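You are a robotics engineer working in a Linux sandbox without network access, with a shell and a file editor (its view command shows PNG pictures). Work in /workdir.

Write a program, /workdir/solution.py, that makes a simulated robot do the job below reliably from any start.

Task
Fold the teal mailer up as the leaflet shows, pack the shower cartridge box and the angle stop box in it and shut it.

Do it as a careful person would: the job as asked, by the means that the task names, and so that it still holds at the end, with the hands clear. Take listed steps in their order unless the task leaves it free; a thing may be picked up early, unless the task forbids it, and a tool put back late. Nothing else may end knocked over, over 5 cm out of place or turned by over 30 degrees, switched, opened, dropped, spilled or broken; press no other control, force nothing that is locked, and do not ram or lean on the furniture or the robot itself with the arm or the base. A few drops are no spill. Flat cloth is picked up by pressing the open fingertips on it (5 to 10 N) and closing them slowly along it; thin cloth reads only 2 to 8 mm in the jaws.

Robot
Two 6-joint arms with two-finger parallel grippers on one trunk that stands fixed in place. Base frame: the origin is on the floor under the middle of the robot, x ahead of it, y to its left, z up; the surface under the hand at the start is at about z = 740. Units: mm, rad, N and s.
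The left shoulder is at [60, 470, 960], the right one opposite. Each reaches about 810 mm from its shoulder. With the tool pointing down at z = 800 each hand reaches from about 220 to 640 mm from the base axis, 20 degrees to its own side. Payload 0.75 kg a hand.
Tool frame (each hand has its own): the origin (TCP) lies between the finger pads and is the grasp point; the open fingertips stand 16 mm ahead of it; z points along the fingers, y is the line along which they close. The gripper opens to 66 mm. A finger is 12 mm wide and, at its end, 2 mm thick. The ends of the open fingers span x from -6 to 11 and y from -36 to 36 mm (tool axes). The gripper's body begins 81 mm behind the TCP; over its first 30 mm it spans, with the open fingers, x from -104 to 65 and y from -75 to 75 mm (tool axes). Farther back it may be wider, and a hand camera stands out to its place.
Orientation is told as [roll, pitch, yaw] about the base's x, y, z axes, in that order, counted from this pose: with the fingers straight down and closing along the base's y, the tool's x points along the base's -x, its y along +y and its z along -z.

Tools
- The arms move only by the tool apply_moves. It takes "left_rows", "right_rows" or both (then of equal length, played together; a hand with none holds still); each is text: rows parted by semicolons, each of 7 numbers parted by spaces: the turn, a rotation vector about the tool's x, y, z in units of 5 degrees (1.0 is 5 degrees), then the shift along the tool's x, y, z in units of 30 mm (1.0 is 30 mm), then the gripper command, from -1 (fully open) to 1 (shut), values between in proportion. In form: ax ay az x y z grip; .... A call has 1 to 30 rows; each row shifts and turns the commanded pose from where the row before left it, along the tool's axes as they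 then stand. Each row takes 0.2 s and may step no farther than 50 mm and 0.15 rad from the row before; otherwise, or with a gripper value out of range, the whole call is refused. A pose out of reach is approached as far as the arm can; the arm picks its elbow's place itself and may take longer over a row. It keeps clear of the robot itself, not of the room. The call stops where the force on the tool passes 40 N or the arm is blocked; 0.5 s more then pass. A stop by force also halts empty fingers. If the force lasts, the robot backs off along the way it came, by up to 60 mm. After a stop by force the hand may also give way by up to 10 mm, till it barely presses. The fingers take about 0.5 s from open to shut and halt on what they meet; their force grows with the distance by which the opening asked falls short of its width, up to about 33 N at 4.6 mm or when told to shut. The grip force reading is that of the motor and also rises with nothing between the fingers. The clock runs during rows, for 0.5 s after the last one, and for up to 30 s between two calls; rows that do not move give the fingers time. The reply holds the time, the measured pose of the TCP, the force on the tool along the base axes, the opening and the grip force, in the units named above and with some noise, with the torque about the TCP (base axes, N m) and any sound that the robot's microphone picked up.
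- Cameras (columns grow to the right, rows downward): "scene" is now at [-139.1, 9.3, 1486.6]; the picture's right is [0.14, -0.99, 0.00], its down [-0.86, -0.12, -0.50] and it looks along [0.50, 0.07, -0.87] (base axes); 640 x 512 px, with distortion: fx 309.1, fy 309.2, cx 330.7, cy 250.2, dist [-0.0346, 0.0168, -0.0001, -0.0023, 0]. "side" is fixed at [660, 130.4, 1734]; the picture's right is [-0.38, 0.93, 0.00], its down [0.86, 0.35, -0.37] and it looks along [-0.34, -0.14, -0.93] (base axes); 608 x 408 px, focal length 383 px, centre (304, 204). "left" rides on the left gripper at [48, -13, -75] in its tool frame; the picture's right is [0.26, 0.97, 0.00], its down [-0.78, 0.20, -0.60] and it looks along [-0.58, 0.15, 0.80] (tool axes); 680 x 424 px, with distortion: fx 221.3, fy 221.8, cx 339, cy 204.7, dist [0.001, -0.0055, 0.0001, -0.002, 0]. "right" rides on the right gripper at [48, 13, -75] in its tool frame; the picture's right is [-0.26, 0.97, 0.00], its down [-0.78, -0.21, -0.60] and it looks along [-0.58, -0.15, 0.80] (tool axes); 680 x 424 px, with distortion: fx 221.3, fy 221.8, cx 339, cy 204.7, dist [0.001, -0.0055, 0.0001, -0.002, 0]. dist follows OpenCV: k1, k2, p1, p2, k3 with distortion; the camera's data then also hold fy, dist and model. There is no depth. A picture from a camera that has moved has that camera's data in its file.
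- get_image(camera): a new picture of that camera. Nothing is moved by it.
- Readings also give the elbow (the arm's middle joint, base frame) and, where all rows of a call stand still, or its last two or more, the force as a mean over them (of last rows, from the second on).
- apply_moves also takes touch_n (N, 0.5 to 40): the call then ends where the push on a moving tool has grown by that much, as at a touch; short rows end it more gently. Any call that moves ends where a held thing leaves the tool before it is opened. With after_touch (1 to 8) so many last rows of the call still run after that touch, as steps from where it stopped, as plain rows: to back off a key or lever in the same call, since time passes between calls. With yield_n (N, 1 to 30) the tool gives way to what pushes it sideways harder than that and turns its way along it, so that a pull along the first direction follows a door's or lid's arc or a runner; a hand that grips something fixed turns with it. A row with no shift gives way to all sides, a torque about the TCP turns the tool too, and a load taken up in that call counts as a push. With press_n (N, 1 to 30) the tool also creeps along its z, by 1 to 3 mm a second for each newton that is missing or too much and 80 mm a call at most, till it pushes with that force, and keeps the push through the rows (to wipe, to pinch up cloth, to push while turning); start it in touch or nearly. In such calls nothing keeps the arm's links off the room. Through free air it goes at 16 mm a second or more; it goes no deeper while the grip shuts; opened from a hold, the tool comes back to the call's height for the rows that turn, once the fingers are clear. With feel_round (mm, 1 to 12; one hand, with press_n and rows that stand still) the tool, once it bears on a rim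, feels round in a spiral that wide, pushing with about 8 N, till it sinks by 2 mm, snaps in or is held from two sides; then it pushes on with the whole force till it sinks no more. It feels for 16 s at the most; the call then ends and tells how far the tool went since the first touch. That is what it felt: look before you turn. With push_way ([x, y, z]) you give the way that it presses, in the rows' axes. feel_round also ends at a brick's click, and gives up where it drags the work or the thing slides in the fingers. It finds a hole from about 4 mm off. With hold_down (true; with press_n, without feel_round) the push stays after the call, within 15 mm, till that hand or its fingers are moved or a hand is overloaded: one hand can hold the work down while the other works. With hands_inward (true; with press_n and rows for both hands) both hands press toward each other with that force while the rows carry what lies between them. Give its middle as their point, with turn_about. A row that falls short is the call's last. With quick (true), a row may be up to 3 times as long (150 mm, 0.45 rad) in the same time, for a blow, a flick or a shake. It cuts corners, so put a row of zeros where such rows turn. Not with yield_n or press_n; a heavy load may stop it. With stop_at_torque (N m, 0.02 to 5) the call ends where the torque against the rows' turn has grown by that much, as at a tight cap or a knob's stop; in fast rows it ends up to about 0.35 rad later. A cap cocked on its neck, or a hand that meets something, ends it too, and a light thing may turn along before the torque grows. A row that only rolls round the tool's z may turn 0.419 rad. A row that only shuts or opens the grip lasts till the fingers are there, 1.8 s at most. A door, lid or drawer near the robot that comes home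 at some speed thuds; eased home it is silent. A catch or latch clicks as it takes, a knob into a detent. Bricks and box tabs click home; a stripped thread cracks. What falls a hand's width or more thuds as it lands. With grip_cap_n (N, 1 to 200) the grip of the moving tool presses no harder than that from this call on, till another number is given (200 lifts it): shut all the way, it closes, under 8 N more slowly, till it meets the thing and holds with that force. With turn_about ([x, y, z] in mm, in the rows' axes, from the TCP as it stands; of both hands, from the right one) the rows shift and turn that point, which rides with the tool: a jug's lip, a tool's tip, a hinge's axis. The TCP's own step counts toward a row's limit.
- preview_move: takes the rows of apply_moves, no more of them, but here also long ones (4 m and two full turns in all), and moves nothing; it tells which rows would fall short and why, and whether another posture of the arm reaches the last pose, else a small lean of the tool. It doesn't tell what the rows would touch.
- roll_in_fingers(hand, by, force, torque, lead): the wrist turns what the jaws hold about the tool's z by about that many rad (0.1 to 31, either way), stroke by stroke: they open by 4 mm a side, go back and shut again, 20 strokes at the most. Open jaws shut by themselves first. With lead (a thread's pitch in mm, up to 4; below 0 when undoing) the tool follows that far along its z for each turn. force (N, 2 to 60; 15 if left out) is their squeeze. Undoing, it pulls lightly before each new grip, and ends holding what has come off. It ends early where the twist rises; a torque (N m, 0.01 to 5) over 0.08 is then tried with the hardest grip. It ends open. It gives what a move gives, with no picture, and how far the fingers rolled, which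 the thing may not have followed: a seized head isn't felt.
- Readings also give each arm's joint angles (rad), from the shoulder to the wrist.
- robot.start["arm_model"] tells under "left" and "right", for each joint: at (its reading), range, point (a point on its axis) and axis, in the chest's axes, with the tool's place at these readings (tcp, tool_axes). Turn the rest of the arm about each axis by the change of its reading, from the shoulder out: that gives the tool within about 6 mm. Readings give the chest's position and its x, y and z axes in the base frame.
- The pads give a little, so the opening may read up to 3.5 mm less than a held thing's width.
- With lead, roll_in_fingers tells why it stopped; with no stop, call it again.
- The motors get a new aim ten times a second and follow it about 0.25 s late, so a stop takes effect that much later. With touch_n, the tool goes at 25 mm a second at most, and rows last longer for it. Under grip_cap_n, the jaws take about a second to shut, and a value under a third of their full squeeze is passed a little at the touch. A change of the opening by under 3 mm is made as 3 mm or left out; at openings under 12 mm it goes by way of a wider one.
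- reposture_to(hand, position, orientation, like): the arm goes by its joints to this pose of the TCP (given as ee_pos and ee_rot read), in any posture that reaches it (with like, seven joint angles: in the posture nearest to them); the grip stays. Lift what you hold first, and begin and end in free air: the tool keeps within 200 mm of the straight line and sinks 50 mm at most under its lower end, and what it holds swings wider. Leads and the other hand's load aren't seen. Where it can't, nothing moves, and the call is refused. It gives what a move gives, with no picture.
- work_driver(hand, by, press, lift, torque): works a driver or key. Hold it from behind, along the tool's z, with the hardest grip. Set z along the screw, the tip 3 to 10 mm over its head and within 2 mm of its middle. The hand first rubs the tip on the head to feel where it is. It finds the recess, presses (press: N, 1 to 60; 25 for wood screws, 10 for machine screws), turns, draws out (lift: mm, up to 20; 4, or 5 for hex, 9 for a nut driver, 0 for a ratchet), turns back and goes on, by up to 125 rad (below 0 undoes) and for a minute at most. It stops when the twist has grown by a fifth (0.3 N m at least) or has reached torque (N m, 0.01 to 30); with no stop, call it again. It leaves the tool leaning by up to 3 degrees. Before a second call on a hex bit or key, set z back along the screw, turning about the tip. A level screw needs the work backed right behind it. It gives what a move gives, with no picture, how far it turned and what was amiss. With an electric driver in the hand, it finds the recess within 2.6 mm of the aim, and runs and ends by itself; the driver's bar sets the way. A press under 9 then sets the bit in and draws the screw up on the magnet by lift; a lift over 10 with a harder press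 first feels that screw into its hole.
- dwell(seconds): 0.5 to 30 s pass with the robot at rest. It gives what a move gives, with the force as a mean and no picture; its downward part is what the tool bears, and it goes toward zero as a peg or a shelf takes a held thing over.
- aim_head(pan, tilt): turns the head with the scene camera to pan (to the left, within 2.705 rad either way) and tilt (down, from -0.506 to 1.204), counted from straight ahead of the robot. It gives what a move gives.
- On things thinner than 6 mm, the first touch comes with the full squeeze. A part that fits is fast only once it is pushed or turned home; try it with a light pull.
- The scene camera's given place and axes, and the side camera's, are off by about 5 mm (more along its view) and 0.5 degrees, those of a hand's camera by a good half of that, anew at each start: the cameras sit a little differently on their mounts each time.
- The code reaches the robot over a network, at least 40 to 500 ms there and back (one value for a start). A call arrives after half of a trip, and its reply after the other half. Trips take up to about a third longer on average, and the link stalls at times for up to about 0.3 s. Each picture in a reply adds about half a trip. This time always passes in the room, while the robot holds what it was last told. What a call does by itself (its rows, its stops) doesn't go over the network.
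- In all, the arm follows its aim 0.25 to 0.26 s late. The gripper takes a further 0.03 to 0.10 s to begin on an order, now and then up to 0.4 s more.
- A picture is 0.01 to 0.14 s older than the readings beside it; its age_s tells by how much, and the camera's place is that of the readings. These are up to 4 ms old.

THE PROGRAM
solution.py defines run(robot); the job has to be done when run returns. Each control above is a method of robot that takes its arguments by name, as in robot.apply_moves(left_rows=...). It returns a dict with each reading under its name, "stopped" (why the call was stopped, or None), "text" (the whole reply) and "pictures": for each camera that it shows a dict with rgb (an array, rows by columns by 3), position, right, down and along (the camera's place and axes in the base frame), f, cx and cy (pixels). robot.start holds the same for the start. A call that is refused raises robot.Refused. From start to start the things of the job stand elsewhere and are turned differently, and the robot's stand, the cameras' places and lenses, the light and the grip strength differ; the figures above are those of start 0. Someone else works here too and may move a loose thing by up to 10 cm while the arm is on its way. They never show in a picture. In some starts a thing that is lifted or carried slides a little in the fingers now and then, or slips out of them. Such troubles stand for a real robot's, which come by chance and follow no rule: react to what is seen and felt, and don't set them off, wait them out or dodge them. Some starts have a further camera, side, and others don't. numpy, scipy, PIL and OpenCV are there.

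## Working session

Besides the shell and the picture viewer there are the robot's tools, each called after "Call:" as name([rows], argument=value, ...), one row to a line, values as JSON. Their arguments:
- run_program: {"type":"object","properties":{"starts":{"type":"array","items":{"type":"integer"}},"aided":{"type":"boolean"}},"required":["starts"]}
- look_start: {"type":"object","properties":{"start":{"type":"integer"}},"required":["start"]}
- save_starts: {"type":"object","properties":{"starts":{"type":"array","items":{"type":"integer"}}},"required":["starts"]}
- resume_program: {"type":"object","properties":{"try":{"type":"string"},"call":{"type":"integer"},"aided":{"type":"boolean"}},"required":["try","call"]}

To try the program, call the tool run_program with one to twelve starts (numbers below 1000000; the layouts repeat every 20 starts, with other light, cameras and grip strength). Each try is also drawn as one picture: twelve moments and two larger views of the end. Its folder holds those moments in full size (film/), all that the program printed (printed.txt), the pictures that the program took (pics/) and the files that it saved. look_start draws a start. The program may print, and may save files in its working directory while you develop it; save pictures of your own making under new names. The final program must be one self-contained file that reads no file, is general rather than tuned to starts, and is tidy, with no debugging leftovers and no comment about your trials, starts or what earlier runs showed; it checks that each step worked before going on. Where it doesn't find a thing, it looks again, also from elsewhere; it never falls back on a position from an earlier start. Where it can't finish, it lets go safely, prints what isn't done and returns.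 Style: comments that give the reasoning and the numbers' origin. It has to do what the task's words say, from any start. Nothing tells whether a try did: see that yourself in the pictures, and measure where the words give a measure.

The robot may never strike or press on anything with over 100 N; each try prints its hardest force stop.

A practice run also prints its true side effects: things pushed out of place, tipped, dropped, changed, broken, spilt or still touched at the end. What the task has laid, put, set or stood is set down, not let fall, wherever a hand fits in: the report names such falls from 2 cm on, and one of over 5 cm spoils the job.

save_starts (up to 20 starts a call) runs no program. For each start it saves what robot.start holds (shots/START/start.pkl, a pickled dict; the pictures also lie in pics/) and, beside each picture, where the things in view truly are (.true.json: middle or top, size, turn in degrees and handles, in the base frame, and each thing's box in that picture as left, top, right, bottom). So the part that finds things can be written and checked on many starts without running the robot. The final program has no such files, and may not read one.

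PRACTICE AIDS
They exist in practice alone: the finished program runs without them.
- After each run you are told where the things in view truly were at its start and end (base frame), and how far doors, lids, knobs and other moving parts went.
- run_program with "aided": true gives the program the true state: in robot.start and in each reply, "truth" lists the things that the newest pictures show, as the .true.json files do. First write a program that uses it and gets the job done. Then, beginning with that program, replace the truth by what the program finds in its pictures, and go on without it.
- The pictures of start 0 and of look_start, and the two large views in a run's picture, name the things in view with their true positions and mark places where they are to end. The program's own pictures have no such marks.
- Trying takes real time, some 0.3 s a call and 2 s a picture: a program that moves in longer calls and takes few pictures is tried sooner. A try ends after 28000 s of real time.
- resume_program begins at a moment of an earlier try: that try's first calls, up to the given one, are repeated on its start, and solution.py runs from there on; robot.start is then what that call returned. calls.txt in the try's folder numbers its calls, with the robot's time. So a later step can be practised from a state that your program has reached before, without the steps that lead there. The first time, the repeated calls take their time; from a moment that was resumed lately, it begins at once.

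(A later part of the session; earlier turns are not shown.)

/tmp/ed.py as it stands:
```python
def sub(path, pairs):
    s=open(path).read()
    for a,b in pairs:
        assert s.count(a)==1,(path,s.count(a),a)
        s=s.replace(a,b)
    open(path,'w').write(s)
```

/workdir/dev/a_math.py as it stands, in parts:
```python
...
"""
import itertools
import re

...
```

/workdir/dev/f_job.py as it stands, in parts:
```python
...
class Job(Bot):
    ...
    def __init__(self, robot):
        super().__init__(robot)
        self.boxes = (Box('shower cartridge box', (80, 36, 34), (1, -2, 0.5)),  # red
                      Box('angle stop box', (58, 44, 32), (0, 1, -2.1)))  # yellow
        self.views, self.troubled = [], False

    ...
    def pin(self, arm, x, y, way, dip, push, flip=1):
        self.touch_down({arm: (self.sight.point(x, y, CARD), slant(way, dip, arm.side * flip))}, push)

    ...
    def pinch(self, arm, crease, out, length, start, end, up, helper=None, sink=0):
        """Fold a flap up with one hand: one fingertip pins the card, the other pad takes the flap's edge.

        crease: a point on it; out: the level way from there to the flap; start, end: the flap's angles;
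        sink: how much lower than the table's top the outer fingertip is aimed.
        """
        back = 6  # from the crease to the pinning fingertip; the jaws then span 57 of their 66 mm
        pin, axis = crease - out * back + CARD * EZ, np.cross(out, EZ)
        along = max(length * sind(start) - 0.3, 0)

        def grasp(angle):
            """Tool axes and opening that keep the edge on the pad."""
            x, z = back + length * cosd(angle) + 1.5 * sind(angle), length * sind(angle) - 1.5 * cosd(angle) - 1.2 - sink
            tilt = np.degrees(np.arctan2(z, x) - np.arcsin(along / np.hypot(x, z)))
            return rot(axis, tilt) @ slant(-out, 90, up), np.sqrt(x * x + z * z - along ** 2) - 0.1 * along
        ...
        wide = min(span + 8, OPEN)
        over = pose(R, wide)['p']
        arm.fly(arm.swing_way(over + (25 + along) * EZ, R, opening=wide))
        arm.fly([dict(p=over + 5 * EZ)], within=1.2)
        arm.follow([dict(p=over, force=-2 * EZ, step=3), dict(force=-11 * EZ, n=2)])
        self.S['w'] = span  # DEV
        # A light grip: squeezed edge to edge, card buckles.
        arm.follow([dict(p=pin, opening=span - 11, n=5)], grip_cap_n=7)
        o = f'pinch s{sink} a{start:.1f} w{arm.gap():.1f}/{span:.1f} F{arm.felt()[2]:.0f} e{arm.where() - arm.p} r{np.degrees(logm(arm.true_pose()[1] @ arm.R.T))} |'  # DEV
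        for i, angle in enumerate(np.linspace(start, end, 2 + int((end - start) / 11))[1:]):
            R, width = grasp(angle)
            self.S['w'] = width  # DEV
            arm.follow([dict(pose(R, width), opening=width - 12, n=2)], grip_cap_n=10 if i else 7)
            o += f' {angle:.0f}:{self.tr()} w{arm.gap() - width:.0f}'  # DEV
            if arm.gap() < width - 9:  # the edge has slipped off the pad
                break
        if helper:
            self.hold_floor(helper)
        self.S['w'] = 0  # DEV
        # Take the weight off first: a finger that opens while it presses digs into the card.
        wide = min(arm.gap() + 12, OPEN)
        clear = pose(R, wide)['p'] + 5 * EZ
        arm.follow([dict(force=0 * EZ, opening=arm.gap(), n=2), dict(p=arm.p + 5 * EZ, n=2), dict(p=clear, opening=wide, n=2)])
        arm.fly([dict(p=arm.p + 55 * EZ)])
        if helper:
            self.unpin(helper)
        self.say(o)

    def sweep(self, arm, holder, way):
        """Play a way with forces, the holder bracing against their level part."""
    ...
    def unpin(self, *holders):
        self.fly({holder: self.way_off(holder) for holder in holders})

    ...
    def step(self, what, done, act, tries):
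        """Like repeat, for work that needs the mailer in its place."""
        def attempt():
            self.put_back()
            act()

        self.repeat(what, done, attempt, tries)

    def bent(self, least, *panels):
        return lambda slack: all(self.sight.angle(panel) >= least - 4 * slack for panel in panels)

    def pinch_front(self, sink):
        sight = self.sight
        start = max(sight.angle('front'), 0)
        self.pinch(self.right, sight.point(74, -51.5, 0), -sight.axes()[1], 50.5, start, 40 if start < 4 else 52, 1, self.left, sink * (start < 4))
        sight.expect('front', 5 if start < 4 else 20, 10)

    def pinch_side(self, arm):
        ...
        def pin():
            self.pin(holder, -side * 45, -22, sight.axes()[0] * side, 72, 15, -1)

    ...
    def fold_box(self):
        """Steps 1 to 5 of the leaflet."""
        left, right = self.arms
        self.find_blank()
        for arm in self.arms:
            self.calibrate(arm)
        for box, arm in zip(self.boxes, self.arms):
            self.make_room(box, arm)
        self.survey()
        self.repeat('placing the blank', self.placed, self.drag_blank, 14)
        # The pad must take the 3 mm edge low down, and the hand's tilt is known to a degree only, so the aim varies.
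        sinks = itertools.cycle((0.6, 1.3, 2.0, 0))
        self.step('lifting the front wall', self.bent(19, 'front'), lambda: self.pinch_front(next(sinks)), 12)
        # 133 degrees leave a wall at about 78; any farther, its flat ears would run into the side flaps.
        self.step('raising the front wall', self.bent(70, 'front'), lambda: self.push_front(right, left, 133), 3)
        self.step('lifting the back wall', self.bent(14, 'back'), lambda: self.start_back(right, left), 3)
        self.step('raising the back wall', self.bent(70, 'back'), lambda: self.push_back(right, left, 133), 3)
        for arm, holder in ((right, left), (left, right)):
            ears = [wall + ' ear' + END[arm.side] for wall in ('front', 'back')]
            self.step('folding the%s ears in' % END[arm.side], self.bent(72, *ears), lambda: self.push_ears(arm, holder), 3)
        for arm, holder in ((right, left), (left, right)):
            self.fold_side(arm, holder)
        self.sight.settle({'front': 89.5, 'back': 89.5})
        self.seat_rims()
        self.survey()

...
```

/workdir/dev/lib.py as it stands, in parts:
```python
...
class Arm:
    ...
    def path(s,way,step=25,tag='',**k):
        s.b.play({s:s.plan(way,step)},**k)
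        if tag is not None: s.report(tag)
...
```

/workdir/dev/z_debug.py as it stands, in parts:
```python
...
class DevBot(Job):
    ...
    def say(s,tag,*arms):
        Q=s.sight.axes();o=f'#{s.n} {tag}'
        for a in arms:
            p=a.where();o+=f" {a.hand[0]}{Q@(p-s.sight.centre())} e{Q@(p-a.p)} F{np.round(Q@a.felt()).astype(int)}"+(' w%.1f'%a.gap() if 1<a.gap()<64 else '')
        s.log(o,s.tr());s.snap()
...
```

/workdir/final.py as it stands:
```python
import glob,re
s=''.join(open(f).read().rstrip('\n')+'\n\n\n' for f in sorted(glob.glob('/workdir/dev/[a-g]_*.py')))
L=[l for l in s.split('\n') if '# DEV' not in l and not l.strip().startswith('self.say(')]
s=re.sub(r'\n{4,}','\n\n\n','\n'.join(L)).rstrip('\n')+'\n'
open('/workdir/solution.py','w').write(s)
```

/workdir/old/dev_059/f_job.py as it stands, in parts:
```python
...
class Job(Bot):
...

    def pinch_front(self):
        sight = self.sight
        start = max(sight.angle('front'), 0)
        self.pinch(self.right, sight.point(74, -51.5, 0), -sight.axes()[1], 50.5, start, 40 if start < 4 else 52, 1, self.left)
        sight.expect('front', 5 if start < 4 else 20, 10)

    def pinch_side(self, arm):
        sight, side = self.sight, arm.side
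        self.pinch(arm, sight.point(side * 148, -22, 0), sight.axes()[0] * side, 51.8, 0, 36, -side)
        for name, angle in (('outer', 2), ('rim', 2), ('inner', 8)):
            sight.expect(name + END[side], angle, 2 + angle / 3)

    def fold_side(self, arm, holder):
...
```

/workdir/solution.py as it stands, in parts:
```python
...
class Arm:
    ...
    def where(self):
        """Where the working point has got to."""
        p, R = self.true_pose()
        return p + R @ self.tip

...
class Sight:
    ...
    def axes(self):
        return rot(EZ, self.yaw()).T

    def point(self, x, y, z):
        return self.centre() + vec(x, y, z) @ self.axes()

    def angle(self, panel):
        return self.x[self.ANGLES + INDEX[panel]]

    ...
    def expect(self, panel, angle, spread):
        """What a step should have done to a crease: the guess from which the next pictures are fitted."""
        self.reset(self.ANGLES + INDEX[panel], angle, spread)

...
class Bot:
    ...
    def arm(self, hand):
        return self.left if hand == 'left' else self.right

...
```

```bash
cd /workdir && ls runs/064_start1005; cat lg.sh; for r in runs/064_*; do echo $r; grep -rh "pinch s" $r --include=*.txt | sed 's/.*pinch s/s/' | cut -c1-200 | head -14; done
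```

```text
calls.txt
film
film.png
log.txt
o036_right.jpg
o722_left.jpg
o722_right.jpg
o722_scene.jpg
o742_left.jpg
o742_right.jpg
o742_scene.jpg
o762_left.jpg
o762_right.jpg
o762_scene.jpg
o821_left.jpg
o821_right.jpg
o821_scene.jpg
pics
printed.txt
solution.py
state.pkl
v002_scene.pkl
v004_left.pkl
v006_left.pkl
v009_left.pkl
v011_left.pkl
v013_left.pkl
v015_left.pkl
v017_left.pkl
v019_left.pkl
v021_scene.pkl
v023_right.pkl
v025_right.pkl
v028_right.pkl
v030_right.pkl
v032_right.pkl
v034_right.pkl
v036_right.pkl
v038_right.pkl
v040_scene.pkl
v042_scene.pkl
v045_left.pkl
v051_left.pkl
v057_left.pkl
v066_scene.pkl
v068_scene.pkl
v074_right.pkl
v077_right.pkl
v083_right.pkl
v092_scene.pkl
v094_scene.pkl
v095_left.pkl
v096_right.pkl
v104_scene.pkl
v105_left.pkl
v106_right.pkl
v130_scene.pkl
v131_left.pkl
v132_right.pkl
v153_scene.pkl
v154_left.pkl
v155_right.pkl
v172_scene.pkl
v173_left.pkl
v174_right.pkl
v194_scene.pkl
v195_left.pkl
v196_right.pkl
v216_scene.pkl
v217_left.pkl
v218_right.pkl
v225_scene.pkl
v226_left.pkl
v227_right.pkl
v245_scene.pkl
v246_left.pkl
v247_right.pkl
v264_scene.pkl
v265_left.pkl
v266_right.pkl
v285_scene.pkl
v286_left.pkl
v287_right.pkl
v307_scene.pkl
v308_left.pkl
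v309_right.pkl
v332_scene.pkl
v333_left.pkl
v334_right.pkl
v357_scene.pkl
v358_left.pkl
v359_right.pkl
v373_scene.pkl
v374_left.pkl
v375_right.pkl
v394_scene.pkl
v395_left.pkl
v396_right.pkl
v406_scene.pkl
v407_left.pkl
v408_right.pkl
v418_scene.pkl
v419_left.pkl
v420_right.pkl
v439_scene.pkl
v440_left.pkl
v441_right.pkl
v461_scene.pkl
v462_left.pkl
v463_right.pkl
v478_scene.pkl
v479_left.pkl
v480_right.pkl
v482_scene.pkl
v501_scene.pkl
v502_left.pkl
v503_right.pkl
v530_scene.pkl
v531_left.pkl
v532_right.pkl
v547_scene.pkl
v548_left.pkl
v549_right.pkl
v551_scene.pkl
v569_scene.pkl
v570_left.pkl
v571_right.pkl
v595_scene.pkl
v596_left.pkl
v597_right.pkl
v603_scene.pkl
v604_left.pkl
v605_right.pkl
v607_scene.pkl
v612_left.pkl
v615_left.pkl
v623_left.pkl
v625_left.pkl
v632_scene.pkl
v633_left.pkl
v634_right.pkl
v636_scene.pkl
v642_right.pkl
v646_right.pkl
v655_right.pkl
v657_right.pkl
v665_scene.pkl
v666_left.pkl
v667_right.pkl
v680_scene.pkl
v681_left.pkl
v682_right.pkl
v699_scene.pkl
v700_left.pkl
v701_right.pkl
v720_scene.pkl
v721_left.pkl
v722_right.pkl
v740_scene.pkl
v741_left.pkl
v742_right.pkl
v760_scene.pkl
v761_left.pkl
v762_right.pkl
v801_scene.pkl
v802_left.pkl
v803_right.pkl
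v819_scene.pkl
v820_left.pkl
v821_right.pkl
#!/bin/bash
# lg.sh run from to [width]: log lines by call number
grep -v '^>> *\(#\|==\|see#\|moved\|!!\|seen#\|in hand#\|packed\)' /workdir/runs/$1/log.txt | awk -v a=$2 -v b=$3 '{if(match($0,/#[0-9]+/))n=substr($0,RSTART+1,RLENGTH-1)+0; else if($1=="!!")n=$2+0; if(n>=a&&n<=b)print}' | sed 's/  */ /g; s/\[ /[/g; s/ \]/]/g' | cut -c1-${4:-200}
runs/064_start1001
s0.6 a0.3 w55.9/56.6 F19 e[-1.1 -0.2  0.8] r[-0.1  0.2 -0.2] | 10:front=10 M=(353 -2 741 y-90 t0) w-1 20:front=20 w-1 30:front=8 M=(352 -2 742 y-90 t0) w-12 M=(352 -2 741 y-90 t0)
s0.0 a7.5 w57.3/55.4 F16 e[ 0.6 -0.2  0.9] r[ 0.   0.  -0.3] | 16:front=17 w2 25:front=26 w2 34:front=35 w-1 43:front=40 w-6 52:front=48 w-5 front=26 M=(353 -2 742 y-89 t0)
s0 a0.0 w56.4/57.9 F17 e[-1.6 -1.4  1. ] r[-0.5  0.1  0.5] | 9:bel=83 rr=4 ir=4 w-1 18:rr=9 ir=10 w-2 27:rr=13 ir=14 w-4 36:front=75 fer=91 rr=2 ir=32 M=(353 3 742 y-89 t0) w-10 fer=88 rr=0 ir=11 M=(3
s0 a0.0 w55.1/57.9 F16 e[-1.3  0.8 -0.4] r[0.7 0.3 0. ] | 9:rl=4 ol=0 il=4 M=(356 10 742 y-90 t0) w-3 18:rl=9 il=9 w-3 27:rl=10 il=17 w-5 36:bel=83 fel=89 rl=2 il=32 M=(356 10 742 y-91 t0) w-10 rl=0 i
runs/064_start1002
s0.6 a0.8 w57.0/56.5 F17 e[-0.1  1.7  0.8] r[ 0.1 -0.  -0. ] | 11:front=10 M=(350 1 741 y-91 t0) w0 20:front=20 w0 30:front=30 w0 40:front=15 M=(351 1 742 y-91 t0) w-9 front=14 M=(351 1 741 y-91 t0)
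s0.0 a13.5 w54.3/53.9 F15 e[-0.1  1.1  0.7] r[-0.2 -0.1 -0.1] | 23:front=24 M=(350 1 741 y-91 t0) w0 33:front=33 w-0 42:front=42 w-4 52:front=49 M=(351 2 741 y-91 t0) w-5 front=26 M=(352 2 741 y-91 t0
s0 a0.0 w57.4/57.9 F22 e[ 0.9 -2.   1.3] r[-0.5 -0.1  0. ] | 9:rr=5 ir=5 M=(350 1 742 y-94 t0) w-0 18:rr=9 ir=10 w-1 27:rr=13 ir=15 w-1 36:fer=109 rr=12 ir=24 w-4 fer=88 rr=1 ir=7 front=76 M=(354 11 7
s0 a0.0 w57.4/57.9 F16 e[2.4 1.3 0.3] r[ 0.1 -0.4 -0. ] | 9:rl=5 il=5 ol=0 M=(350 0 742 y-89 t0) w-0 18:rl=9 il=10 w-1 27:rl=13 il=14 w-1 36:rl=0 il=3 fel=104 M=(350 -1 742 y-89 t0) w-12 fel=90 M=(351
s0 a0.0 w56.8/57.9 F16 e[-0.   0.5  0.4] r[ 0.1 -0.3 -0.2] | 9:rl=4 il=8 fel=89 M=(351 -5 742 y-88 t0) w-1 18:rl=8 il=14 w-1 27:rl=12 il=19 w-2 36:rl=4 il=33 fel=90 M=(351 -6 742 y-88 t0) w-8 rl=0 il=
runs/064_start1004
s0.6 a0.9 w54.5/56.5 F16 e[-8.   0.3  0.2] r[-0.2  0.7  0.2] | 11:M=(355 5 742 y-94 t0) w-11 M=(355 5 741 y-94 t0)
s1.3 a1.1 w53.3/56.5 F25 e[-10.    1.4   0.6] r[-0.6  1.   0.4] | 11:M=(354 5 742 y-94 t0) w-11 M=(355 5 741 y-94 t0)
s2.0 a1.0 w48.2/56.6 F25 e[-12.8   2.1   0.7] r[-0.5  1.3  0.6] | 11:M=(354 6 742 y-94 t0) w-14 M=(354 6 741 y-94 t0)
s0 a1.3 w55.3/56.5 F18 e[-0.  -1.2  0.4] r[-0.5  0.3 -0.3] | 11:front=10 w-1 21:front=19 w-1 30:front=29 w-1 40:front=8 M=(354 7 742 y-94 t0) w-14 M=(354 7 741 y-94 t0)
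s0.0 a8.2 w54.2/55.3 F19 e[-0.1  0.1  0.4] r[-0.   0.3 -0.3] | 19:front=19 w-1 30:front=30 w-1 41:front=38 M=(355 7 741 y-94 t0) w-6 52:front=48 w-5 front=24
s0 a0.0 w55.0/57.9 F16 e[-1.  -0.1 -0.2] r[-0.1 -0.3  0.2] | 9:rr=5 ir=4 M=(353 -2 742 y-90 t0) w-3 18:rr=8 ir=9 w-3 27:rr=11 ir=16 w-5 36:rr=2 ir=32 fer=89 front=79 M=(350 0 742 y-88 t0) w-10 rr=0 ir
s0 a0.0 w56.2/57.9 F19 e[0.4 2.1 1.1] r[ 0.4  0.3 -0.2] | 9:ol=0 rl=5 il=5 M=(352 6 742 y-89 t0) w-2 18:rl=9 il=10 w-2 27:rl=13 il=14 w-2 36:fel=90 rl=4 il=31 M=(353 3 742 y-89 t0) w-8 fel=89 rl=0 il=
runs/064_start1005
s0.6 a1.1 w53.2/56.5 F15 e[-2.  -1.5 -0.8] r[-0.2  0.3 -0.2] | 11:front=9 M=(353 5 741 y-89 t0) w-3 21:front=0 M=(353 5 742 y-89 t0) w-8 30: w-12 
s1.3 a0.9 w51.5/56.6 F17 e[-8.1  2.1 -0.9] r[-0.4  0.7  0.4] | 11:M=(352 5 742 y-89 t0) w-12 M=(352 6 741 y-89 t0)
s2.0 a0.8 w52.0/56.6 F22 e[-10.7  -1.4  -0.8] r[-1.   1.2  0.5] | 11:M=(352 6 742 y-89 t0) w-13 M=(352 6 741 y-89 t0)
s0 a0.9 w55.1/56.5 F14 e[-0.2 -1.6 -0.8] r[ 0.  -0.1 -0.2] | 11:front=10 M=(351 6 741 y-89 t0) w-1 20:front=0 M=(351 6 741 y-90 t0) w-9 30:M=(350 6 742 y-90 t0) w-12 M=(350 6 741 y-90 t0)
s0.6 a0.7 w63.6/56.5 F15 e[-3.5  1.2 -1.2] r[-0.   0.2 -0.1] | 11:M=(348 6 742 y-90 t0) w-9 M=(348 6 741 y-90 t0)
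s1.3 a0.4 w56.3/56.6 F21 e[-8.6 -0.6 -1. ] r[-0.7  0.9  0.1] | 10:M=(358 -2 742 y-89 t0) w-11 M=(359 -2 742 y-90 t0)
s2.0 a0.3 w51.7/56.7 F26 e[-10.9   0.2  -0.6] r[-0.9  1.3  0.7] | 10:M=(359 -1 742 y-90 t0) w-11 M=(359 -1 741 y-90 t0)
s0 a0.8 w53.8/56.5 F16 e[-0.5 -2.  -0.7] r[-0.2  0.1 -0.4] | 11:front=9 M=(359 -1 742 y-90 t0) w-3 20:front=0 M=(358 -1 742 y-90 t0) w-9 M=(358 -1 741 y-90 t0)
s0.6 a0.7 w52.0/56.6 F17 e[-1.5 -1.3 -0.6] r[-0.4  0.5 -0.2] | 10:front=9 M=(357 -1 742 y-90 t0) w-5 20:front=18 M=(357 -1 741 y-90 t0) w-4 30:front=2 M=(357 -1 742 y-90 t0) w-11 M=(357 -1 741 y-90 t0
s1.3 a2.5 w52.5/56.3 F18 e[-6.7  0.3 -0.9] r[-0.3  0.8 -0. ] | 12:front=10 M=(356 0 742 y-90 t0) w-8 21:front=18 M=(356 0 741 y-90 t0) w-7 31:front=27 w-7 40:front=35 w-6 front=16 M=(357 0 742 y-90 t0
s0.0 a16.2 w51.7/53.0 F17 e[ 0.1 -1.  -0.8] r[-0.   0.4 -0.1] | 25:front=25 M=(356 0 741 y-90 t0) w-1 34:front=34 w-1 43:front=43 w-1 52:front=50 w-5 front=26 M=(357 0 742 y-90 t0)
s0 a0.0 w53.6/57.9 F16 e[-0.7 -1.9 -0.7] r[-0.8  0.4 -0.1] | 9:rr=2 ir=6 M=(355 0 742 y-89 t0) w-4 18:rr=6 ir=11 w-4 27:rr=11 ir=15 w-4 36:front=78 ir=22 M=(352 3 742 y-88 t0) w-8 fer=89 rr=0 ir=9 M=(
s0 a0.0 w54.9/57.9 F17 e[-1.2  0.6 -0.3] r[ 0.4  0.1 -0.2] | 9:ol=0 rl=5 il=4 M=(353 8 742 y-88 t0) w-3 18:rl=9 il=9 M=(354 8 742 y-88 t0) w-3 27:rl=12 il=14 w-5 36:fel=88 rl=10 il=25 w-6 rl=0 il=8 M=
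runs/064_start1010
s0.6 a0.3 w52.5/56.6 F19 e[-1.3 -0.9  0.1] r[-0.5  0.5 -0.1] | 10:front=9 M=(359 10 741 y-90 t0) w-4 20:front=19 w-4 30:front=26 M=(360 10 741 y-90 t0) w-7 40:front=35 w-7 lid=1 front=16 bel=1 ol=6 fe
s0.0 a15.7 w52.9/53.2 F18 e[0.2 0.3 0.2] r[-0.1 -0.1 -0.2] | 25:front=25 M=(353 9 741 y-92 t0) w-1 34:front=34 w-1 43:front=44 w-1 52:front=51 w-5 front=26 M=(354 10 742 y-92 t0)
s0 a0.0 w56.2/57.9 F16 e[-0.9 -0.7 -0. ] r[-0.3  0.3 -0. ] | 9:rr=5 ir=4 M=(359 5 742 y-90 t0) w-1 18:rr=9 ir=9 w-2 27:rr=10 ir=17 M=(359 6 742 y-90 t0) w-5 36:rr=3 ir=31 M=(356 8 742 y-88 t0) w-10 rr
s0 a0.0 w58.5/57.9 F21 e[0.6 0.2 0.8] r[ 0.2  0.1 -0.1] | 9:ol=0 rl=6 il=5 M=(357 15 742 y-90 t0) w0 18:rl=10 il=10 w0 27:rl=14 il=16 w0 36:fel=93 rl=3 il=34 M=(357 14 742 y-90 t0) w-7 fel=92 rl=0 il=
runs/064_start1012
s0.6 a0.1 w53.8/56.6 F17 e[-6.9  0.6 -0.5] r[-0.2  0.6  0. ] | 10:M=(356 1 742 y-90 t0) w-12 M=(356 1 741 y-90 t0)
s1.3 a1.0 w49.0/56.5 F20 e[-7.   0.3 -0.2] r[-0.5  0.8  0.5] | 11:M=(355 1 742 y-90 t0) w-14 M=(355 2 741 y-90 t0)
s2.0 a0.7 w48.3/56.6 F23 e[-13.    2.2   0.1] r[-0.5  1.1  0.9] | 11:M=(356 2 742 y-90 t0) w-13 
s0 a1.1 w54.9/56.5 F20 e[-1.  -1.3 -0.2] r[-0.4 -0.  -0.4] | 11:front=9 M=(355 3 741 y-90 t0) w-2 21:front=19 w-2 30:front=29 w-2 40:front=11 M=(357 3 742 y-91 t0) w-14 M=(357 3 741 y-91 t0)
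s0.0 a10.8 w54.5/54.6 F14 e[-0.8 -1.  -0.3] r[-0.5  0.3 -0.2] | 21:front=21 M=(356 3 742 y-91 t0) w-0 31:front=32 M=(356 3 741 y-91 t0) w-0 42:front=36 M=(358 3 741 y-90 t0) w-5 52:front=44 M=(359 4 7
s0 a0.0 w57.0/57.9 F16 e[-0.2 -1.6 -0.7] r[-0.6  0.2 -0.2] | 9:ir=4 rr=5 M=(355 3 742 y-92 t0) w-1 18:ir=10 rr=9 w-1 27:ir=14 rr=13 w-3 36:ir=30 rr=5 fer=101 M=(355 4 742 y-92 t0) w-5 front=75 ir=9 rr
s0 a0.0 w57.1/57.9 F20 e[0.5 1.1 0.5] r[ 0.3  0.2 -0.2] | 9:ol=0 rl=5 il=5 M=(357 13 742 y-93 t0) w-1 18:rl=9 il=10 w-1 27:rl=13 il=14 w-1 36:fel=90 rl=2 il=33 M=(357 12 742 y-93 t0) w-8 rl=0 il=10 M=
runs/064_start1013
s0.6 a0.1 w54.7/56.6 F18 e[-9.4  1.  -0.5] r[-0.3  0.7  0.3] | 10:M=(349 4 742 y-91 t0) w-11 M=(350 4 742 y-91 t0)
s1.3 a0.5 w53.1/56.6 F21 e[-9.6 -0.1 -0.5] r[-0.7  1.   0.5] | 10:M=(362 4 742 y-90 t0) w-13 M=(362 4 741 y-90 t0)
s2.0 a0.6 w50.5/56.6 F24 e[-11.9  -0.1  -0.1] r[-1.1  1.2  0.7] | 10:M=(365 7 742 y-90 t0) w-13 
s0 a0.8 w57.5/56.5 F16 e[-2.   1.1 -0.6] r[-0.1  0.3 -0. ] | 11:front=10 M=(364 7 741 y-90 t0) w1 20:front=20 w1 30:front=5 M=(364 7 742 y-90 t0) w-12 M=(364 7 741 y-90 t0)
s0.0 a4.9 w57.7/55.9 F17 e[-2.   0.7 -0.6] r[-0.1  0.3 -0.1] | 14:front=14 M=(362 7 741 y-90 t0) w2 24:front=24 w1 33:front=34 w1 43:front=42 M=(363 8 741 y-91 t0) w-3 52:front=47 M=(365 8 741 y-91 t0
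s0 a0.0 w55.4/57.9 F13 e[-0.7 -1.6 -0.9] r[-0.3 -0.1  0.1] | 9:rr=5 ir=5 M=(357 2 742 y-95 t0) w-2 18:rr=9 ir=9 w-2 27:rr=12 ir=14 w-4 36:fer=101 rr=7 ir=29 w-5 fer=87 fel=87 rr=0 ir=9 bel=82 M=(361 1
s0 a0.0 w54.6/57.9 F16 e[-1.4  1.   0.1] r[ 0.3  0.2 -0.1] | 9:ol=0 rl=4 il=4 M=(356 4 742 y-89 t0) w-3 18:rl=9 il=9 w-3 27:rl=11 il=16 w-5 36:fel=88 rl=3 il=32 w-9 rl=0 il=11 M=(357 -1 741 y-89 t0)
runs/064_start1017
s0.6 a0.0 w52.2/56.6 F19 e[-2.3  0.7  0.6] r[-0.3  0.7 -0.3] | 10:front=9 M=(350 0 742 y-92 t0) w-4 20:front=18 M=(350 0 741 y-92 t0) w-4 30:front=6 M=(351 0 742 y-92 t0) w-12 M=(351 1 741 y-92 t0)
s0.0 a6.0 w57.0/55.7 F15 e[0.2 0.6 0.6] r[ 0.2  0.3 -0. ] | 15:front=16 M=(351 0 741 y-92 t0) w1 24:front=25 w1 34:front=34 w1 43:front=38 M=(352 1 741 y-92 t0) w-6 52:front=46 w-5 front=19 back=1 bel
s0.0 a18.5 w51.0/52.2 F15 e[0.2 1.1 0.8] r[-0.1 -0.  -0. ] | 27:front=28 w-1 35:front=36 w-2 44:front=42 M=(358 0 742 y-90 t0) w-6 52:front=50 w-5 front=27 wl=1
s0 a0.0 w55.2/57.9 F16 e[ 0.1 -1.   0.8] r[-0.1  0.2  0.1] | 9:rr=5 ir=5 M=(353 0 742 y-93 t0) w-3 18:rr=9 ir=10 w-3 27:rr=12 ir=15 w-4 36:fer=88 rr=2 ir=33 front=76 M=(353 2 742 y-93 t0) w-10 fer=87 
s0 a0.0 w55.7/57.9 F16 e[-1.4  1.1 -0.2] r[ 0.6  0.1 -0.1] | 9:ol=0 rl=6 il=6 M=(353 10 742 y-93 t0) w-2 18:rl=10 il=10 w-2 27:rl=9 il=20 w-5 36:fel=89 rl=3 il=33 w-9 rl=0 il=10 M=(354 5 741 y-93 t0)
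```

```bash
cd /workdir && cp -r dev old/dev_064 && cat > /tmp/e70.py <<'EOF'
import sys; sys.path.insert(0,'/tmp')
from ed import sub
sub('dev/f_job.py',[
("""        sink: how much lower than the table's top the outer fingertip is aimed.
""","""        sink: how much lower than the table's top the outer fingertip is aimed.
        Gives how far the closing jaws dragged the hand off its pin.
"""),
("""        o = f'pinch s{sink} a""","""        dragged = (arm.where() - arm.p) @ out
        o = f'pinch s{sink:.1f} d{dragged:.1f} a"""),
("""            self.unpin(helper)
        self.say(o)
""","""            self.unpin(helper)
        self.say(o)
        return dragged
"""),
("""    def pinch_front(self, sink):
        sight = self.sight
        start = max(sight.angle('front'), 0)
        self.pinch(self.right, sight.point(74, -51.5, 0), -sight.axes()[1], 50.5, start, 40 if start < 4 else 52, 1, self.left, sink * (start < 4))
        sight.expect('front', 5 if start < 4 else 20, 10)
""","""    def pinch_front(self):
        sight = self.sight
        start = max(sight.angle('front'), 0)
        flat = start < 4
        dragged = self.pinch(self.right, sight.point(74, -51.5, 0), -sight.axes()[1], 50.5, start, 40 if flat else 52,
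                             1, self.left, self.sink * flat)
        sight.expect('front', 5 if flat else 20, 10)
        # The pad must take the 3 mm edge low down, and the hand's tilt is known to a degree only. A fingertip
        # that sticks on the table drags the hand: aim higher then; otherwise lower, in case the edge slipped.
        if flat:
            self.sink = np.clip(self.sink + (-0.55 if dragged > 4 else 0.4), -1, 2.4)
"""),
("""        # The pad must take the 3 mm edge low down, and the hand's tilt is known to a degree only, so the aim varies.
        sinks = itertools.cycle((0.6, 1.3, 2.0, 0))
        self.step('lifting the front wall', self.bent(19, 'front'), lambda: self.pinch_front(next(sinks)), 12)
""","""        self.step('lifting the front wall', self.bent(19, 'front'), self.pinch_front, 18)
"""),
("self.views, self.troubled = [], False","self.views, self.troubled, self.sink = [], False, 0.25"),
])
sub('dev/a_math.py',[("import itertools\n","")])
EOF
python3 /tmp/e70.py; grep -n "itertools" dev/[a-g]_*.py dev/z_debug.py; python3 final.py; wc solution.py; cat dryfinal.sh; (time ./dryfinal.sh 3) 2>&1 | tail -12; python3 -m pyflakes solution.py 2>&1 | head
```

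```text
 1899 12654 96265 solution.py
#!/bin/bash
cd /workdir; cat solution.py - > /tmp/final_dry.py <<'PY'
_init=Job.__init__
def init(s,robot): _init(s,robot);robot.bot=s;s.T={t['name']:t for t in robot.start['truth']};s.S={}
Job.__init__=init;Job.check_grip=lambda s,a:None
PY
for r in "$@"; do FILE=/tmp/final_dry.py python3 dry.py $r -v 2>&1 | grep -v CLOSE | uniq -c | awk '{$1=$1;printf "%s; ",$0}'; echo; done
1 putting the shower cartridge box aside; 1 putting the angle stop box aside; 3 placing the blank; 2 lifting the front wall; 1 raising the front wall; 1 lifting the back wall; 1 raising the back wall; 1 folding the right ears in; 1 folding the left ears in; 1 lifting the edge of the right side; 1 raising the right outer wall; 1 rolling the right inner wall in; 1 lifting the edge of the left side; 1 raising the left outer wall; 1 rolling the left inner wall in; 1 packing the shower cartridge box; 1 packing the angle stop box; 1 folding the right wing; 1 folding the left wing; 3 tucking the lid in; 1 pressing the lid home; 1 Done: the mailer is folded, packed and shut.; 1 dry ok []; 

real	0m25.254s
user	0m24.646s
sys	0m0.263s
python3.13: No module named pyflakes
```

```bash
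cd /workdir && cp solution.py old/final_065.py && cp -r dev old/dev_065 && grep -n "DEV\|self.say\|truth\|open(\|pickle\|self\.S\b\|\.note(" solution.py; grep -n -i "#.*\(trial\|tried\|earlier\|run \|runs\|start [0-9]\|starts\|practice\|debug\)" solution.py; sed -n 1,30p solution.py; tail -25 solution.py
```

```text
515:        # A peak counts if it has the pattern's shape and runs from teal to something else.
1705:    # --- the steps, each tried until the pictures show it done
1826:        # 133 degrees leave a wall at about 78; any farther, its flat ears would run into the side flaps.
"""Fold the teal mailer as its leaflet shows, pack the two boxes in it and shut it.

The mailer is modelled as seventeen hinged panels. A Kalman filter fits that model to the
teal edges in the pictures and, along the way, learns the arms' encoder errors, which puts
the fingertips within about a millimetre of the card. The arms are soft, so they press by
being sent beyond what they touch. Card springs back, so each crease is bent past its goal
and held there. Every step is checked in new pictures and repeated if it did not work.

Units: mm, N, s, and degrees except for joint angles (rad).
"""
import re

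import cv2
import numpy as np
from numpy.lib.stride_tricks import sliding_window_view
from scipy.optimize import least_squares
from scipy.spatial.transform import Rotation

EX, EY, EZ = np.eye(3)
TABLE = 740.0  # height of the worktop, as given


class Trouble(Exception):
    """A step did not work out."""


class OutOfReach(Trouble):
    """The arm cannot take a pose, or not smoothly."""



        for arm, holder in ((right, left), (left, right)):
            wing = 'wing' + END[arm.side]
            self.step('folding the%s wing' % END[arm.side], self.bent(89, wing), lambda: held(holder, 85, 14, lambda: self.fold_wing(arm)), 3)
            sight.settle({wing: 91})
        self.step('tucking the lid in', shut(70), tuck_in, 9)
        self.repeat('pressing the lid home', shut(86), press_home, 3, at_least=1)


def run(robot):
    job = Job(robot)
    stages = [('the mailer is not folded up', job.fold_box), ('the boxes are not both packed', job.pack),
              ('the mailer is not shut', job.shut_box)]
    try:
        while stages:
            stages[0][1]()
            stages.pop(0)
        print('Done: the mailer is folded, packed and shut.')
    except (Trouble, robot.Refused, np.linalg.LinAlgError) as trouble:
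        print(f'Stopped: {trouble}. Not done: ' + '; '.join(missing for missing, _ in stages) + '.')
        job.let_go()
    try:
        job.park(*job.arms)
    except Trouble as trouble:
        print(f'The hands stay where they are: {trouble}')
```

Call:
run_program(starts=[2000,2002,2003,2005,2006,2007,2008,2011,2013,2016,2017,2018])

```text
start 2000: the program ran to its end; ended at 1681 s after 621 calls; force stops 0; side effects: none; picture: runs/065_start2000/film.png
truly, at the start (base frame, mm): teal mailer middle [404.0, -1.0, 741.0], turned -122.0 degrees; shower cartridge box middle [502.0, 275.0, 757.0], turned 131.0 degrees; teal mailer inside top [408.0, -3.0, 743.0], turned -122.0 degrees; angle stop box middle [326.0, -323.0, 756.0], turned 99.0 degrees; teal mailer left front ear middle [401.0, 135.0, 741.0], turned to -0.0 degrees (shut 90.0, open 0.0); teal mailer front wall middle [339.0, 41.0, 741.0], turned to 0.0 degrees (shut 90.0, open 0.0); teal mailer right front ear middle [280.0, -55.0, 741.0], turned to -0.0 degrees (shut 90.0, open 0.0); teal mailer right wall top middle [325.0, -125.0, 741.0], turned to -0.0 degrees (shut 90.0, open 0.0); teal mailer left outer wall middle [468.0, 100.0, 741.0], turned to -0.0 degrees (shut 90.0, open 0.0); teal mailer right inner wall middle [310.0, -149.0, 741.0], turned to 0.0 degrees (shut 90.0, open 0.0); teal mailer right outer wall middle [340.0, -101.0, 741.0], turned to -0.0 degrees (shut 90.0, open 0.0); teal mailer left wall top middle [484.0, 124.0, 741.0], turned to -0.0 degrees (shut 90.0, open 0.0); teal mailer left inner wall middle [499.0, 148.0, 741.0], turned to 0.0 degrees (shut 90.0, open 0.0); teal mailer right back ear middle [408.0, -136.0, 741.0], turned to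 0.0 degrees (shut 90.0, open 0.0); teal mailer left back ear middle [528.0, 53.0, 741.0], turned to 0.0 degrees (shut 90.0, open 0.0); teal mailer back wall middle [469.0, -42.0, 741.0], turned to -0.0 degrees (shut 90.0, open 0.0)
truly, at the end (base frame, mm): teal mailer middle [344.0, 3.0, 741.0], turned -90.0 degrees; shower cartridge box middle [347.0, 34.0, 760.0], turned 90.0 degrees; teal mailer inside top [348.0, 3.0, 743.0], turned -90.0 degrees; angle stop box middle [344.0, -43.0, 759.0], turned -179.0 degrees; turned post middle [430.0, -635.0, 805.0], turned -90.0 degrees; ball finial middle [310.0, -640.0, 762.0], turned -90.0 degrees; turned post middle [390.0, -705.0, 805.0], turned -90.0 degrees; teal mailer left wall top middle [344.0, 93.0, 792.0], turned to 94.0 degrees (shut 90.0, open 0.0); teal mailer right wall top middle [343.0, -87.0, 792.0], turned to 94.9 degrees (shut 90.0, open 0.0); teal mailer left outer wall middle [344.0, 97.0, 767.0], turned to 89.5 degrees (shut 90.0, open 0.0); teal mailer right outer wall middle [343.0, -90.0, 767.0], turned to 89.5 degrees (shut 90.0, open 0.0); teal mailer left inner wall middle [344.0, 90.0, 767.0], turned to 85.2 degrees (shut 90.0, open 0.0); teal mailer left back ear middle [373.0, 93.0, 765.0], turned to 89.4 degrees (shut 90.0, open 0.0); teal mailer left lid wing middle [345.0, 85.0, 772.0], turned to 90.2 degrees (shut 90.0, open 0.0); teal mailer right back ear middle [372.0, -87.0, 765.0], turned to 89.4 degrees (shut 90.0, open 0.0); teal mailer right inner wall middle [343.0, -83.0, 767.0], turned to 84.2 degrees (shut 90.0, open 0.0)
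truly, parts that move: teal mailer left front ear turns from 90 (shut) to 0 (open) degrees: -0 at the start, -2.7 to 145.4 on the way, 89.4 at the end; teal mailer front wall turns from 90 (shut) to 0 (open) degrees: 0 at the start, 0 to 135.8 on the way, 89.3 at the end; teal mailer right front ear turns from 90 (shut) to 0 (open) degrees: -0 at the start, -2.7 to 145.5 on the way, 89.4 at the end; teal mailer right wall top turns from 90 (shut) to 0 (open) degrees: -0 at the start, -0.1 to 98.6 on the way, 94.9 at the end; teal mailer left outer wall turns from 90 (shut) to 0 (open) degrees: -0 at the start, -0.1 to 90.5 on the way, 89.5 at the end; teal mailer right inner wall turns from 90 (shut) to 0 (open) degrees: 0 at the start, 0 to 109.9 on the way, 84.2 at the end; teal mailer right outer wall turns from 90 (shut) to 0 (open) degrees: -0 at the start, -0.1 to 94.8 on the way, 89.5 at the end; teal mailer left wall top turns from 90 (shut) to 0 (open) degrees: -0 at the start, -0 to 98.4 on the way, 94 at the end
putting the shower cartridge box aside
putting the angle stop box aside
placing the blank
placing the blank
placing the blank
lifting the front wall
lifting the front wall
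raising the front wall
lifting the back wall
raising the back wall
folding the right ears in
folding the left ears in
lifting the edge of the right side
raising the right outer wall
rolling the right inner wall in
lifting the edge of the left side
raising the left outer wall
rolling the left inner wall in
packing the shower cartridge box
packing the angle stop box
folding the right wing
folding the left wing
tucking the lid in
tucking the lid in
putting the mailer back
tucking the lid in
pressing the lid home
Done: the mailer is folded, packed and shut.

start 2002: the program ran to its end; ended at 1668 s after 639 calls; force stops 0; side effects: none; picture: runs/065_start2002/film.png
truly, at the start (base frame, mm): teal mailer middle [402.0, 60.0, 741.0], turned -75.0 degrees; shower cartridge box middle [311.0, 343.0, 757.0], turned -133.0 degrees; teal mailer inside top [406.0, 61.0, 743.0], turned -75.0 degrees; angle stop box middle [256.0, -370.0, 756.0], turned 118.0 degrees; teal mailer right front ear middle [357.0, -67.0, 741.0], turned to -0.0 degrees (shut 90.0, open 0.0); teal mailer right wall top middle [439.0, -83.0, 741.0], turned to -0.0 degrees (shut 90.0, open 0.0); teal mailer right inner wall middle [446.0, -110.0, 741.0], turned to 0.0 degrees (shut 90.0, open 0.0); teal mailer right outer wall middle [432.0, -55.0, 741.0], turned to -0.0 degrees (shut 90.0, open 0.0); teal mailer left wall top middle [365.0, 203.0, 741.0], turned to -0.0 degrees (shut 90.0, open 0.0); teal mailer left outer wall middle [372.0, 175.0, 741.0], turned to -0.0 degrees (shut 90.0, open 0.0); teal mailer left inner wall middle [358.0, 231.0, 741.0], turned to 0.0 degrees (shut 90.0, open 0.0); teal mailer left back ear middle [447.0, 188.0, 741.0], turned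 to 0.0 degrees (shut 90.0, open 0.0); teal mailer left front ear middle [301.0, 150.0, 741.0], turned to -0.0 degrees (shut 90.0, open 0.0); teal mailer front wall middle [328.0, 41.0, 741.0], turned to 0.0 degrees (shut 90.0, open 0.0); teal mailer right back ear middle [503.0, -29.0, 741.0], turned to 0.0 degrees (shut 90.0, open 0.0); teal mailer left lid wing middle [525.0, 196.0, 741.0], turned to 0.0 degrees (shut 90.0, open 0.0)
truly, at the end (base frame, mm): teal mailer middle [348.0, -10.0, 741.0], turned -91.0 degrees; shower cartridge box middle [350.0, 21.0, 760.0], turned 89.0 degrees; teal mailer inside top [352.0, -10.0, 743.0], turned -91.0 degrees; angle stop box middle [351.0, -55.0, 759.0], turned 0.0 degrees; turned post middle [380.0, -585.0, 805.0], turned -90.0 degrees; ball finial middle [260.0, -590.0, 762.0], turned -90.0 degrees; turned post middle [340.0, -655.0, 805.0], turned -90.0 degrees; teal mailer right wall top middle [347.0, -101.0, 792.0], turned to 94.8 degrees (shut 90.0, open 0.0); teal mailer right outer wall middle [347.0, -104.0, 767.0], turned to 89.5 degrees (shut 90.0, open 0.0); teal mailer left wall top middle [349.0, 80.0, 792.0], turned to 94.8 degrees (shut 90.0, open 0.0); teal mailer right front ear middle [317.0, -100.0, 766.0], turned to 89.4 degrees (shut 90.0, open 0.0); teal mailer right inner wall middle [347.0, -97.0, 767.0], turned to 84.4 degrees (shut 90.0, open 0.0); teal mailer right back ear middle [376.0, -101.0, 765.0], turned to 89.4 degrees (shut 90.0, open 0.0); teal mailer right lid wing middle [348.0, -92.0, 772.0], turned to 90.7 degrees (shut 90.0, open 0.0); teal mailer left outer wall middle [349.0, 83.0, 767.0], turned to 89.5 degrees (shut 90.0, open 0.0); teal mailer left front ear middle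 [319.0, 80.0, 766.0], turned to 89.4 degrees (shut 90.0, open 0.0)
truly, parts that move: teal mailer right front ear turns from 90 (shut) to 0 (open) degrees: -0 at the start, -3.4 to 150.6 on the way, 89.4 at the end; teal mailer right wall top turns from 90 (shut) to 0 (open) degrees: -0 at the start, -0.1 to 99.2 on the way, 94.8 at the end; teal mailer right inner wall turns from 90 (shut) to 0 (open) degrees: 0 at the start, 0 to 110 on the way, 84.4 at the end; teal mailer right outer wall turns from 90 (shut) to 0 (open) degrees: -0 at the start, -0.1 to 96.9 on the way, 89.5 at the end; teal mailer left wall top turns from 90 (shut) to 0 (open) degrees: -0 at the start, -0 to 98.5 on the way, 94.8 at the end; teal mailer left outer wall turns from 90 (shut) to 0 (open) degrees: -0 at the start, -0.1 to 90.5 on the way, 89.5 at the end; teal mailer left inner wall turns from 90 (shut) to 0 (open) degrees: 0 at the start, 0 to 108.8 on the way, 84.4 at the end; teal mailer left back ear turns from 90 (shut) to 0 (open) degrees: 0 at the start, -1.9 to 143.8 on the way, 89.4 at the end
putting the shower cartridge box aside
putting the angle stop box aside
placing the blank
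placing the blank
lifting the front wall
lifting the front wall
raising the front wall
lifting the back wall
raising the back wall
folding the right ears in
folding the left ears in
lifting the edge of the right side
raising the right outer wall
rolling the right inner wall in
lifting the edge of the left side
raising the left outer wall
rolling the left inner wall in
packing the shower cartridge box
putting the mailer back
packing the angle stop box
folding the right wing
folding the left wing
tucking the lid in
tucking the lid in
tucking the lid in
pressing the lid home
Done: the mailer is folded, packed and shut.

start 2003: the program ran to its end; ended at 1692 s after 595 calls; force stops 0; side effects: none; picture: runs/065_start2003/film.png
truly, at the start (base frame, mm): teal mailer middle [358.0, -99.0, 741.0], turned 19.0 degrees; shower cartridge box middle [346.0, 382.0, 757.0], turned 163.0 degrees; teal mailer inside top [357.0, -95.0, 743.0], turned 19.0 degrees; angle stop box middle [437.0, -299.0, 756.0], turned 116.0 degrees; teal mailer lid middle [307.0, 45.0, 741.0], turned to -0.0 degrees (shut 90.0, open 0.0); teal mailer right lid wing middle [401.0, 79.0, 741.0], turned to 0.0 degrees (shut 90.0, open 0.0); teal mailer tuck flap middle [283.0, 112.0, 741.0], turned to -0.0 degrees (shut 90.0, open 0.0); teal mailer back wall middle [332.0, -26.0, 741.0], turned to -0.0 degrees (shut 90.0, open 0.0); teal mailer right back ear middle [438.0, 10.0, 741.0], turned to 0.0 degrees (shut 90.0, open 0.0); teal mailer left front ear middle [278.0, -208.0, 741.0], turned to -0.0 degrees (shut 90.0, open 0.0); teal mailer front wall middle [384.0, -171.0, 741.0], turned to 0.0 degrees (shut 90.0, open 0.0); teal mailer left outer wall middle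 [246.0, -139.0, 741.0], turned to -0.0 degrees (shut 90.0, open 0.0); teal mailer left lid wing middle [212.0, 12.0, 741.0], turned to 0.0 degrees (shut 90.0, open 0.0); teal mailer left wall top middle [219.0, -148.0, 741.0], turned to -0.0 degrees (shut 90.0, open 0.0); teal mailer left inner wall middle [192.0, -158.0, 741.0], turned to 0.0 degrees (shut 90.0, open 0.0); teal mailer left back ear middle [227.0, -65.0, 741.0], turned to 0.0 degrees (shut 90.0, open 0.0)
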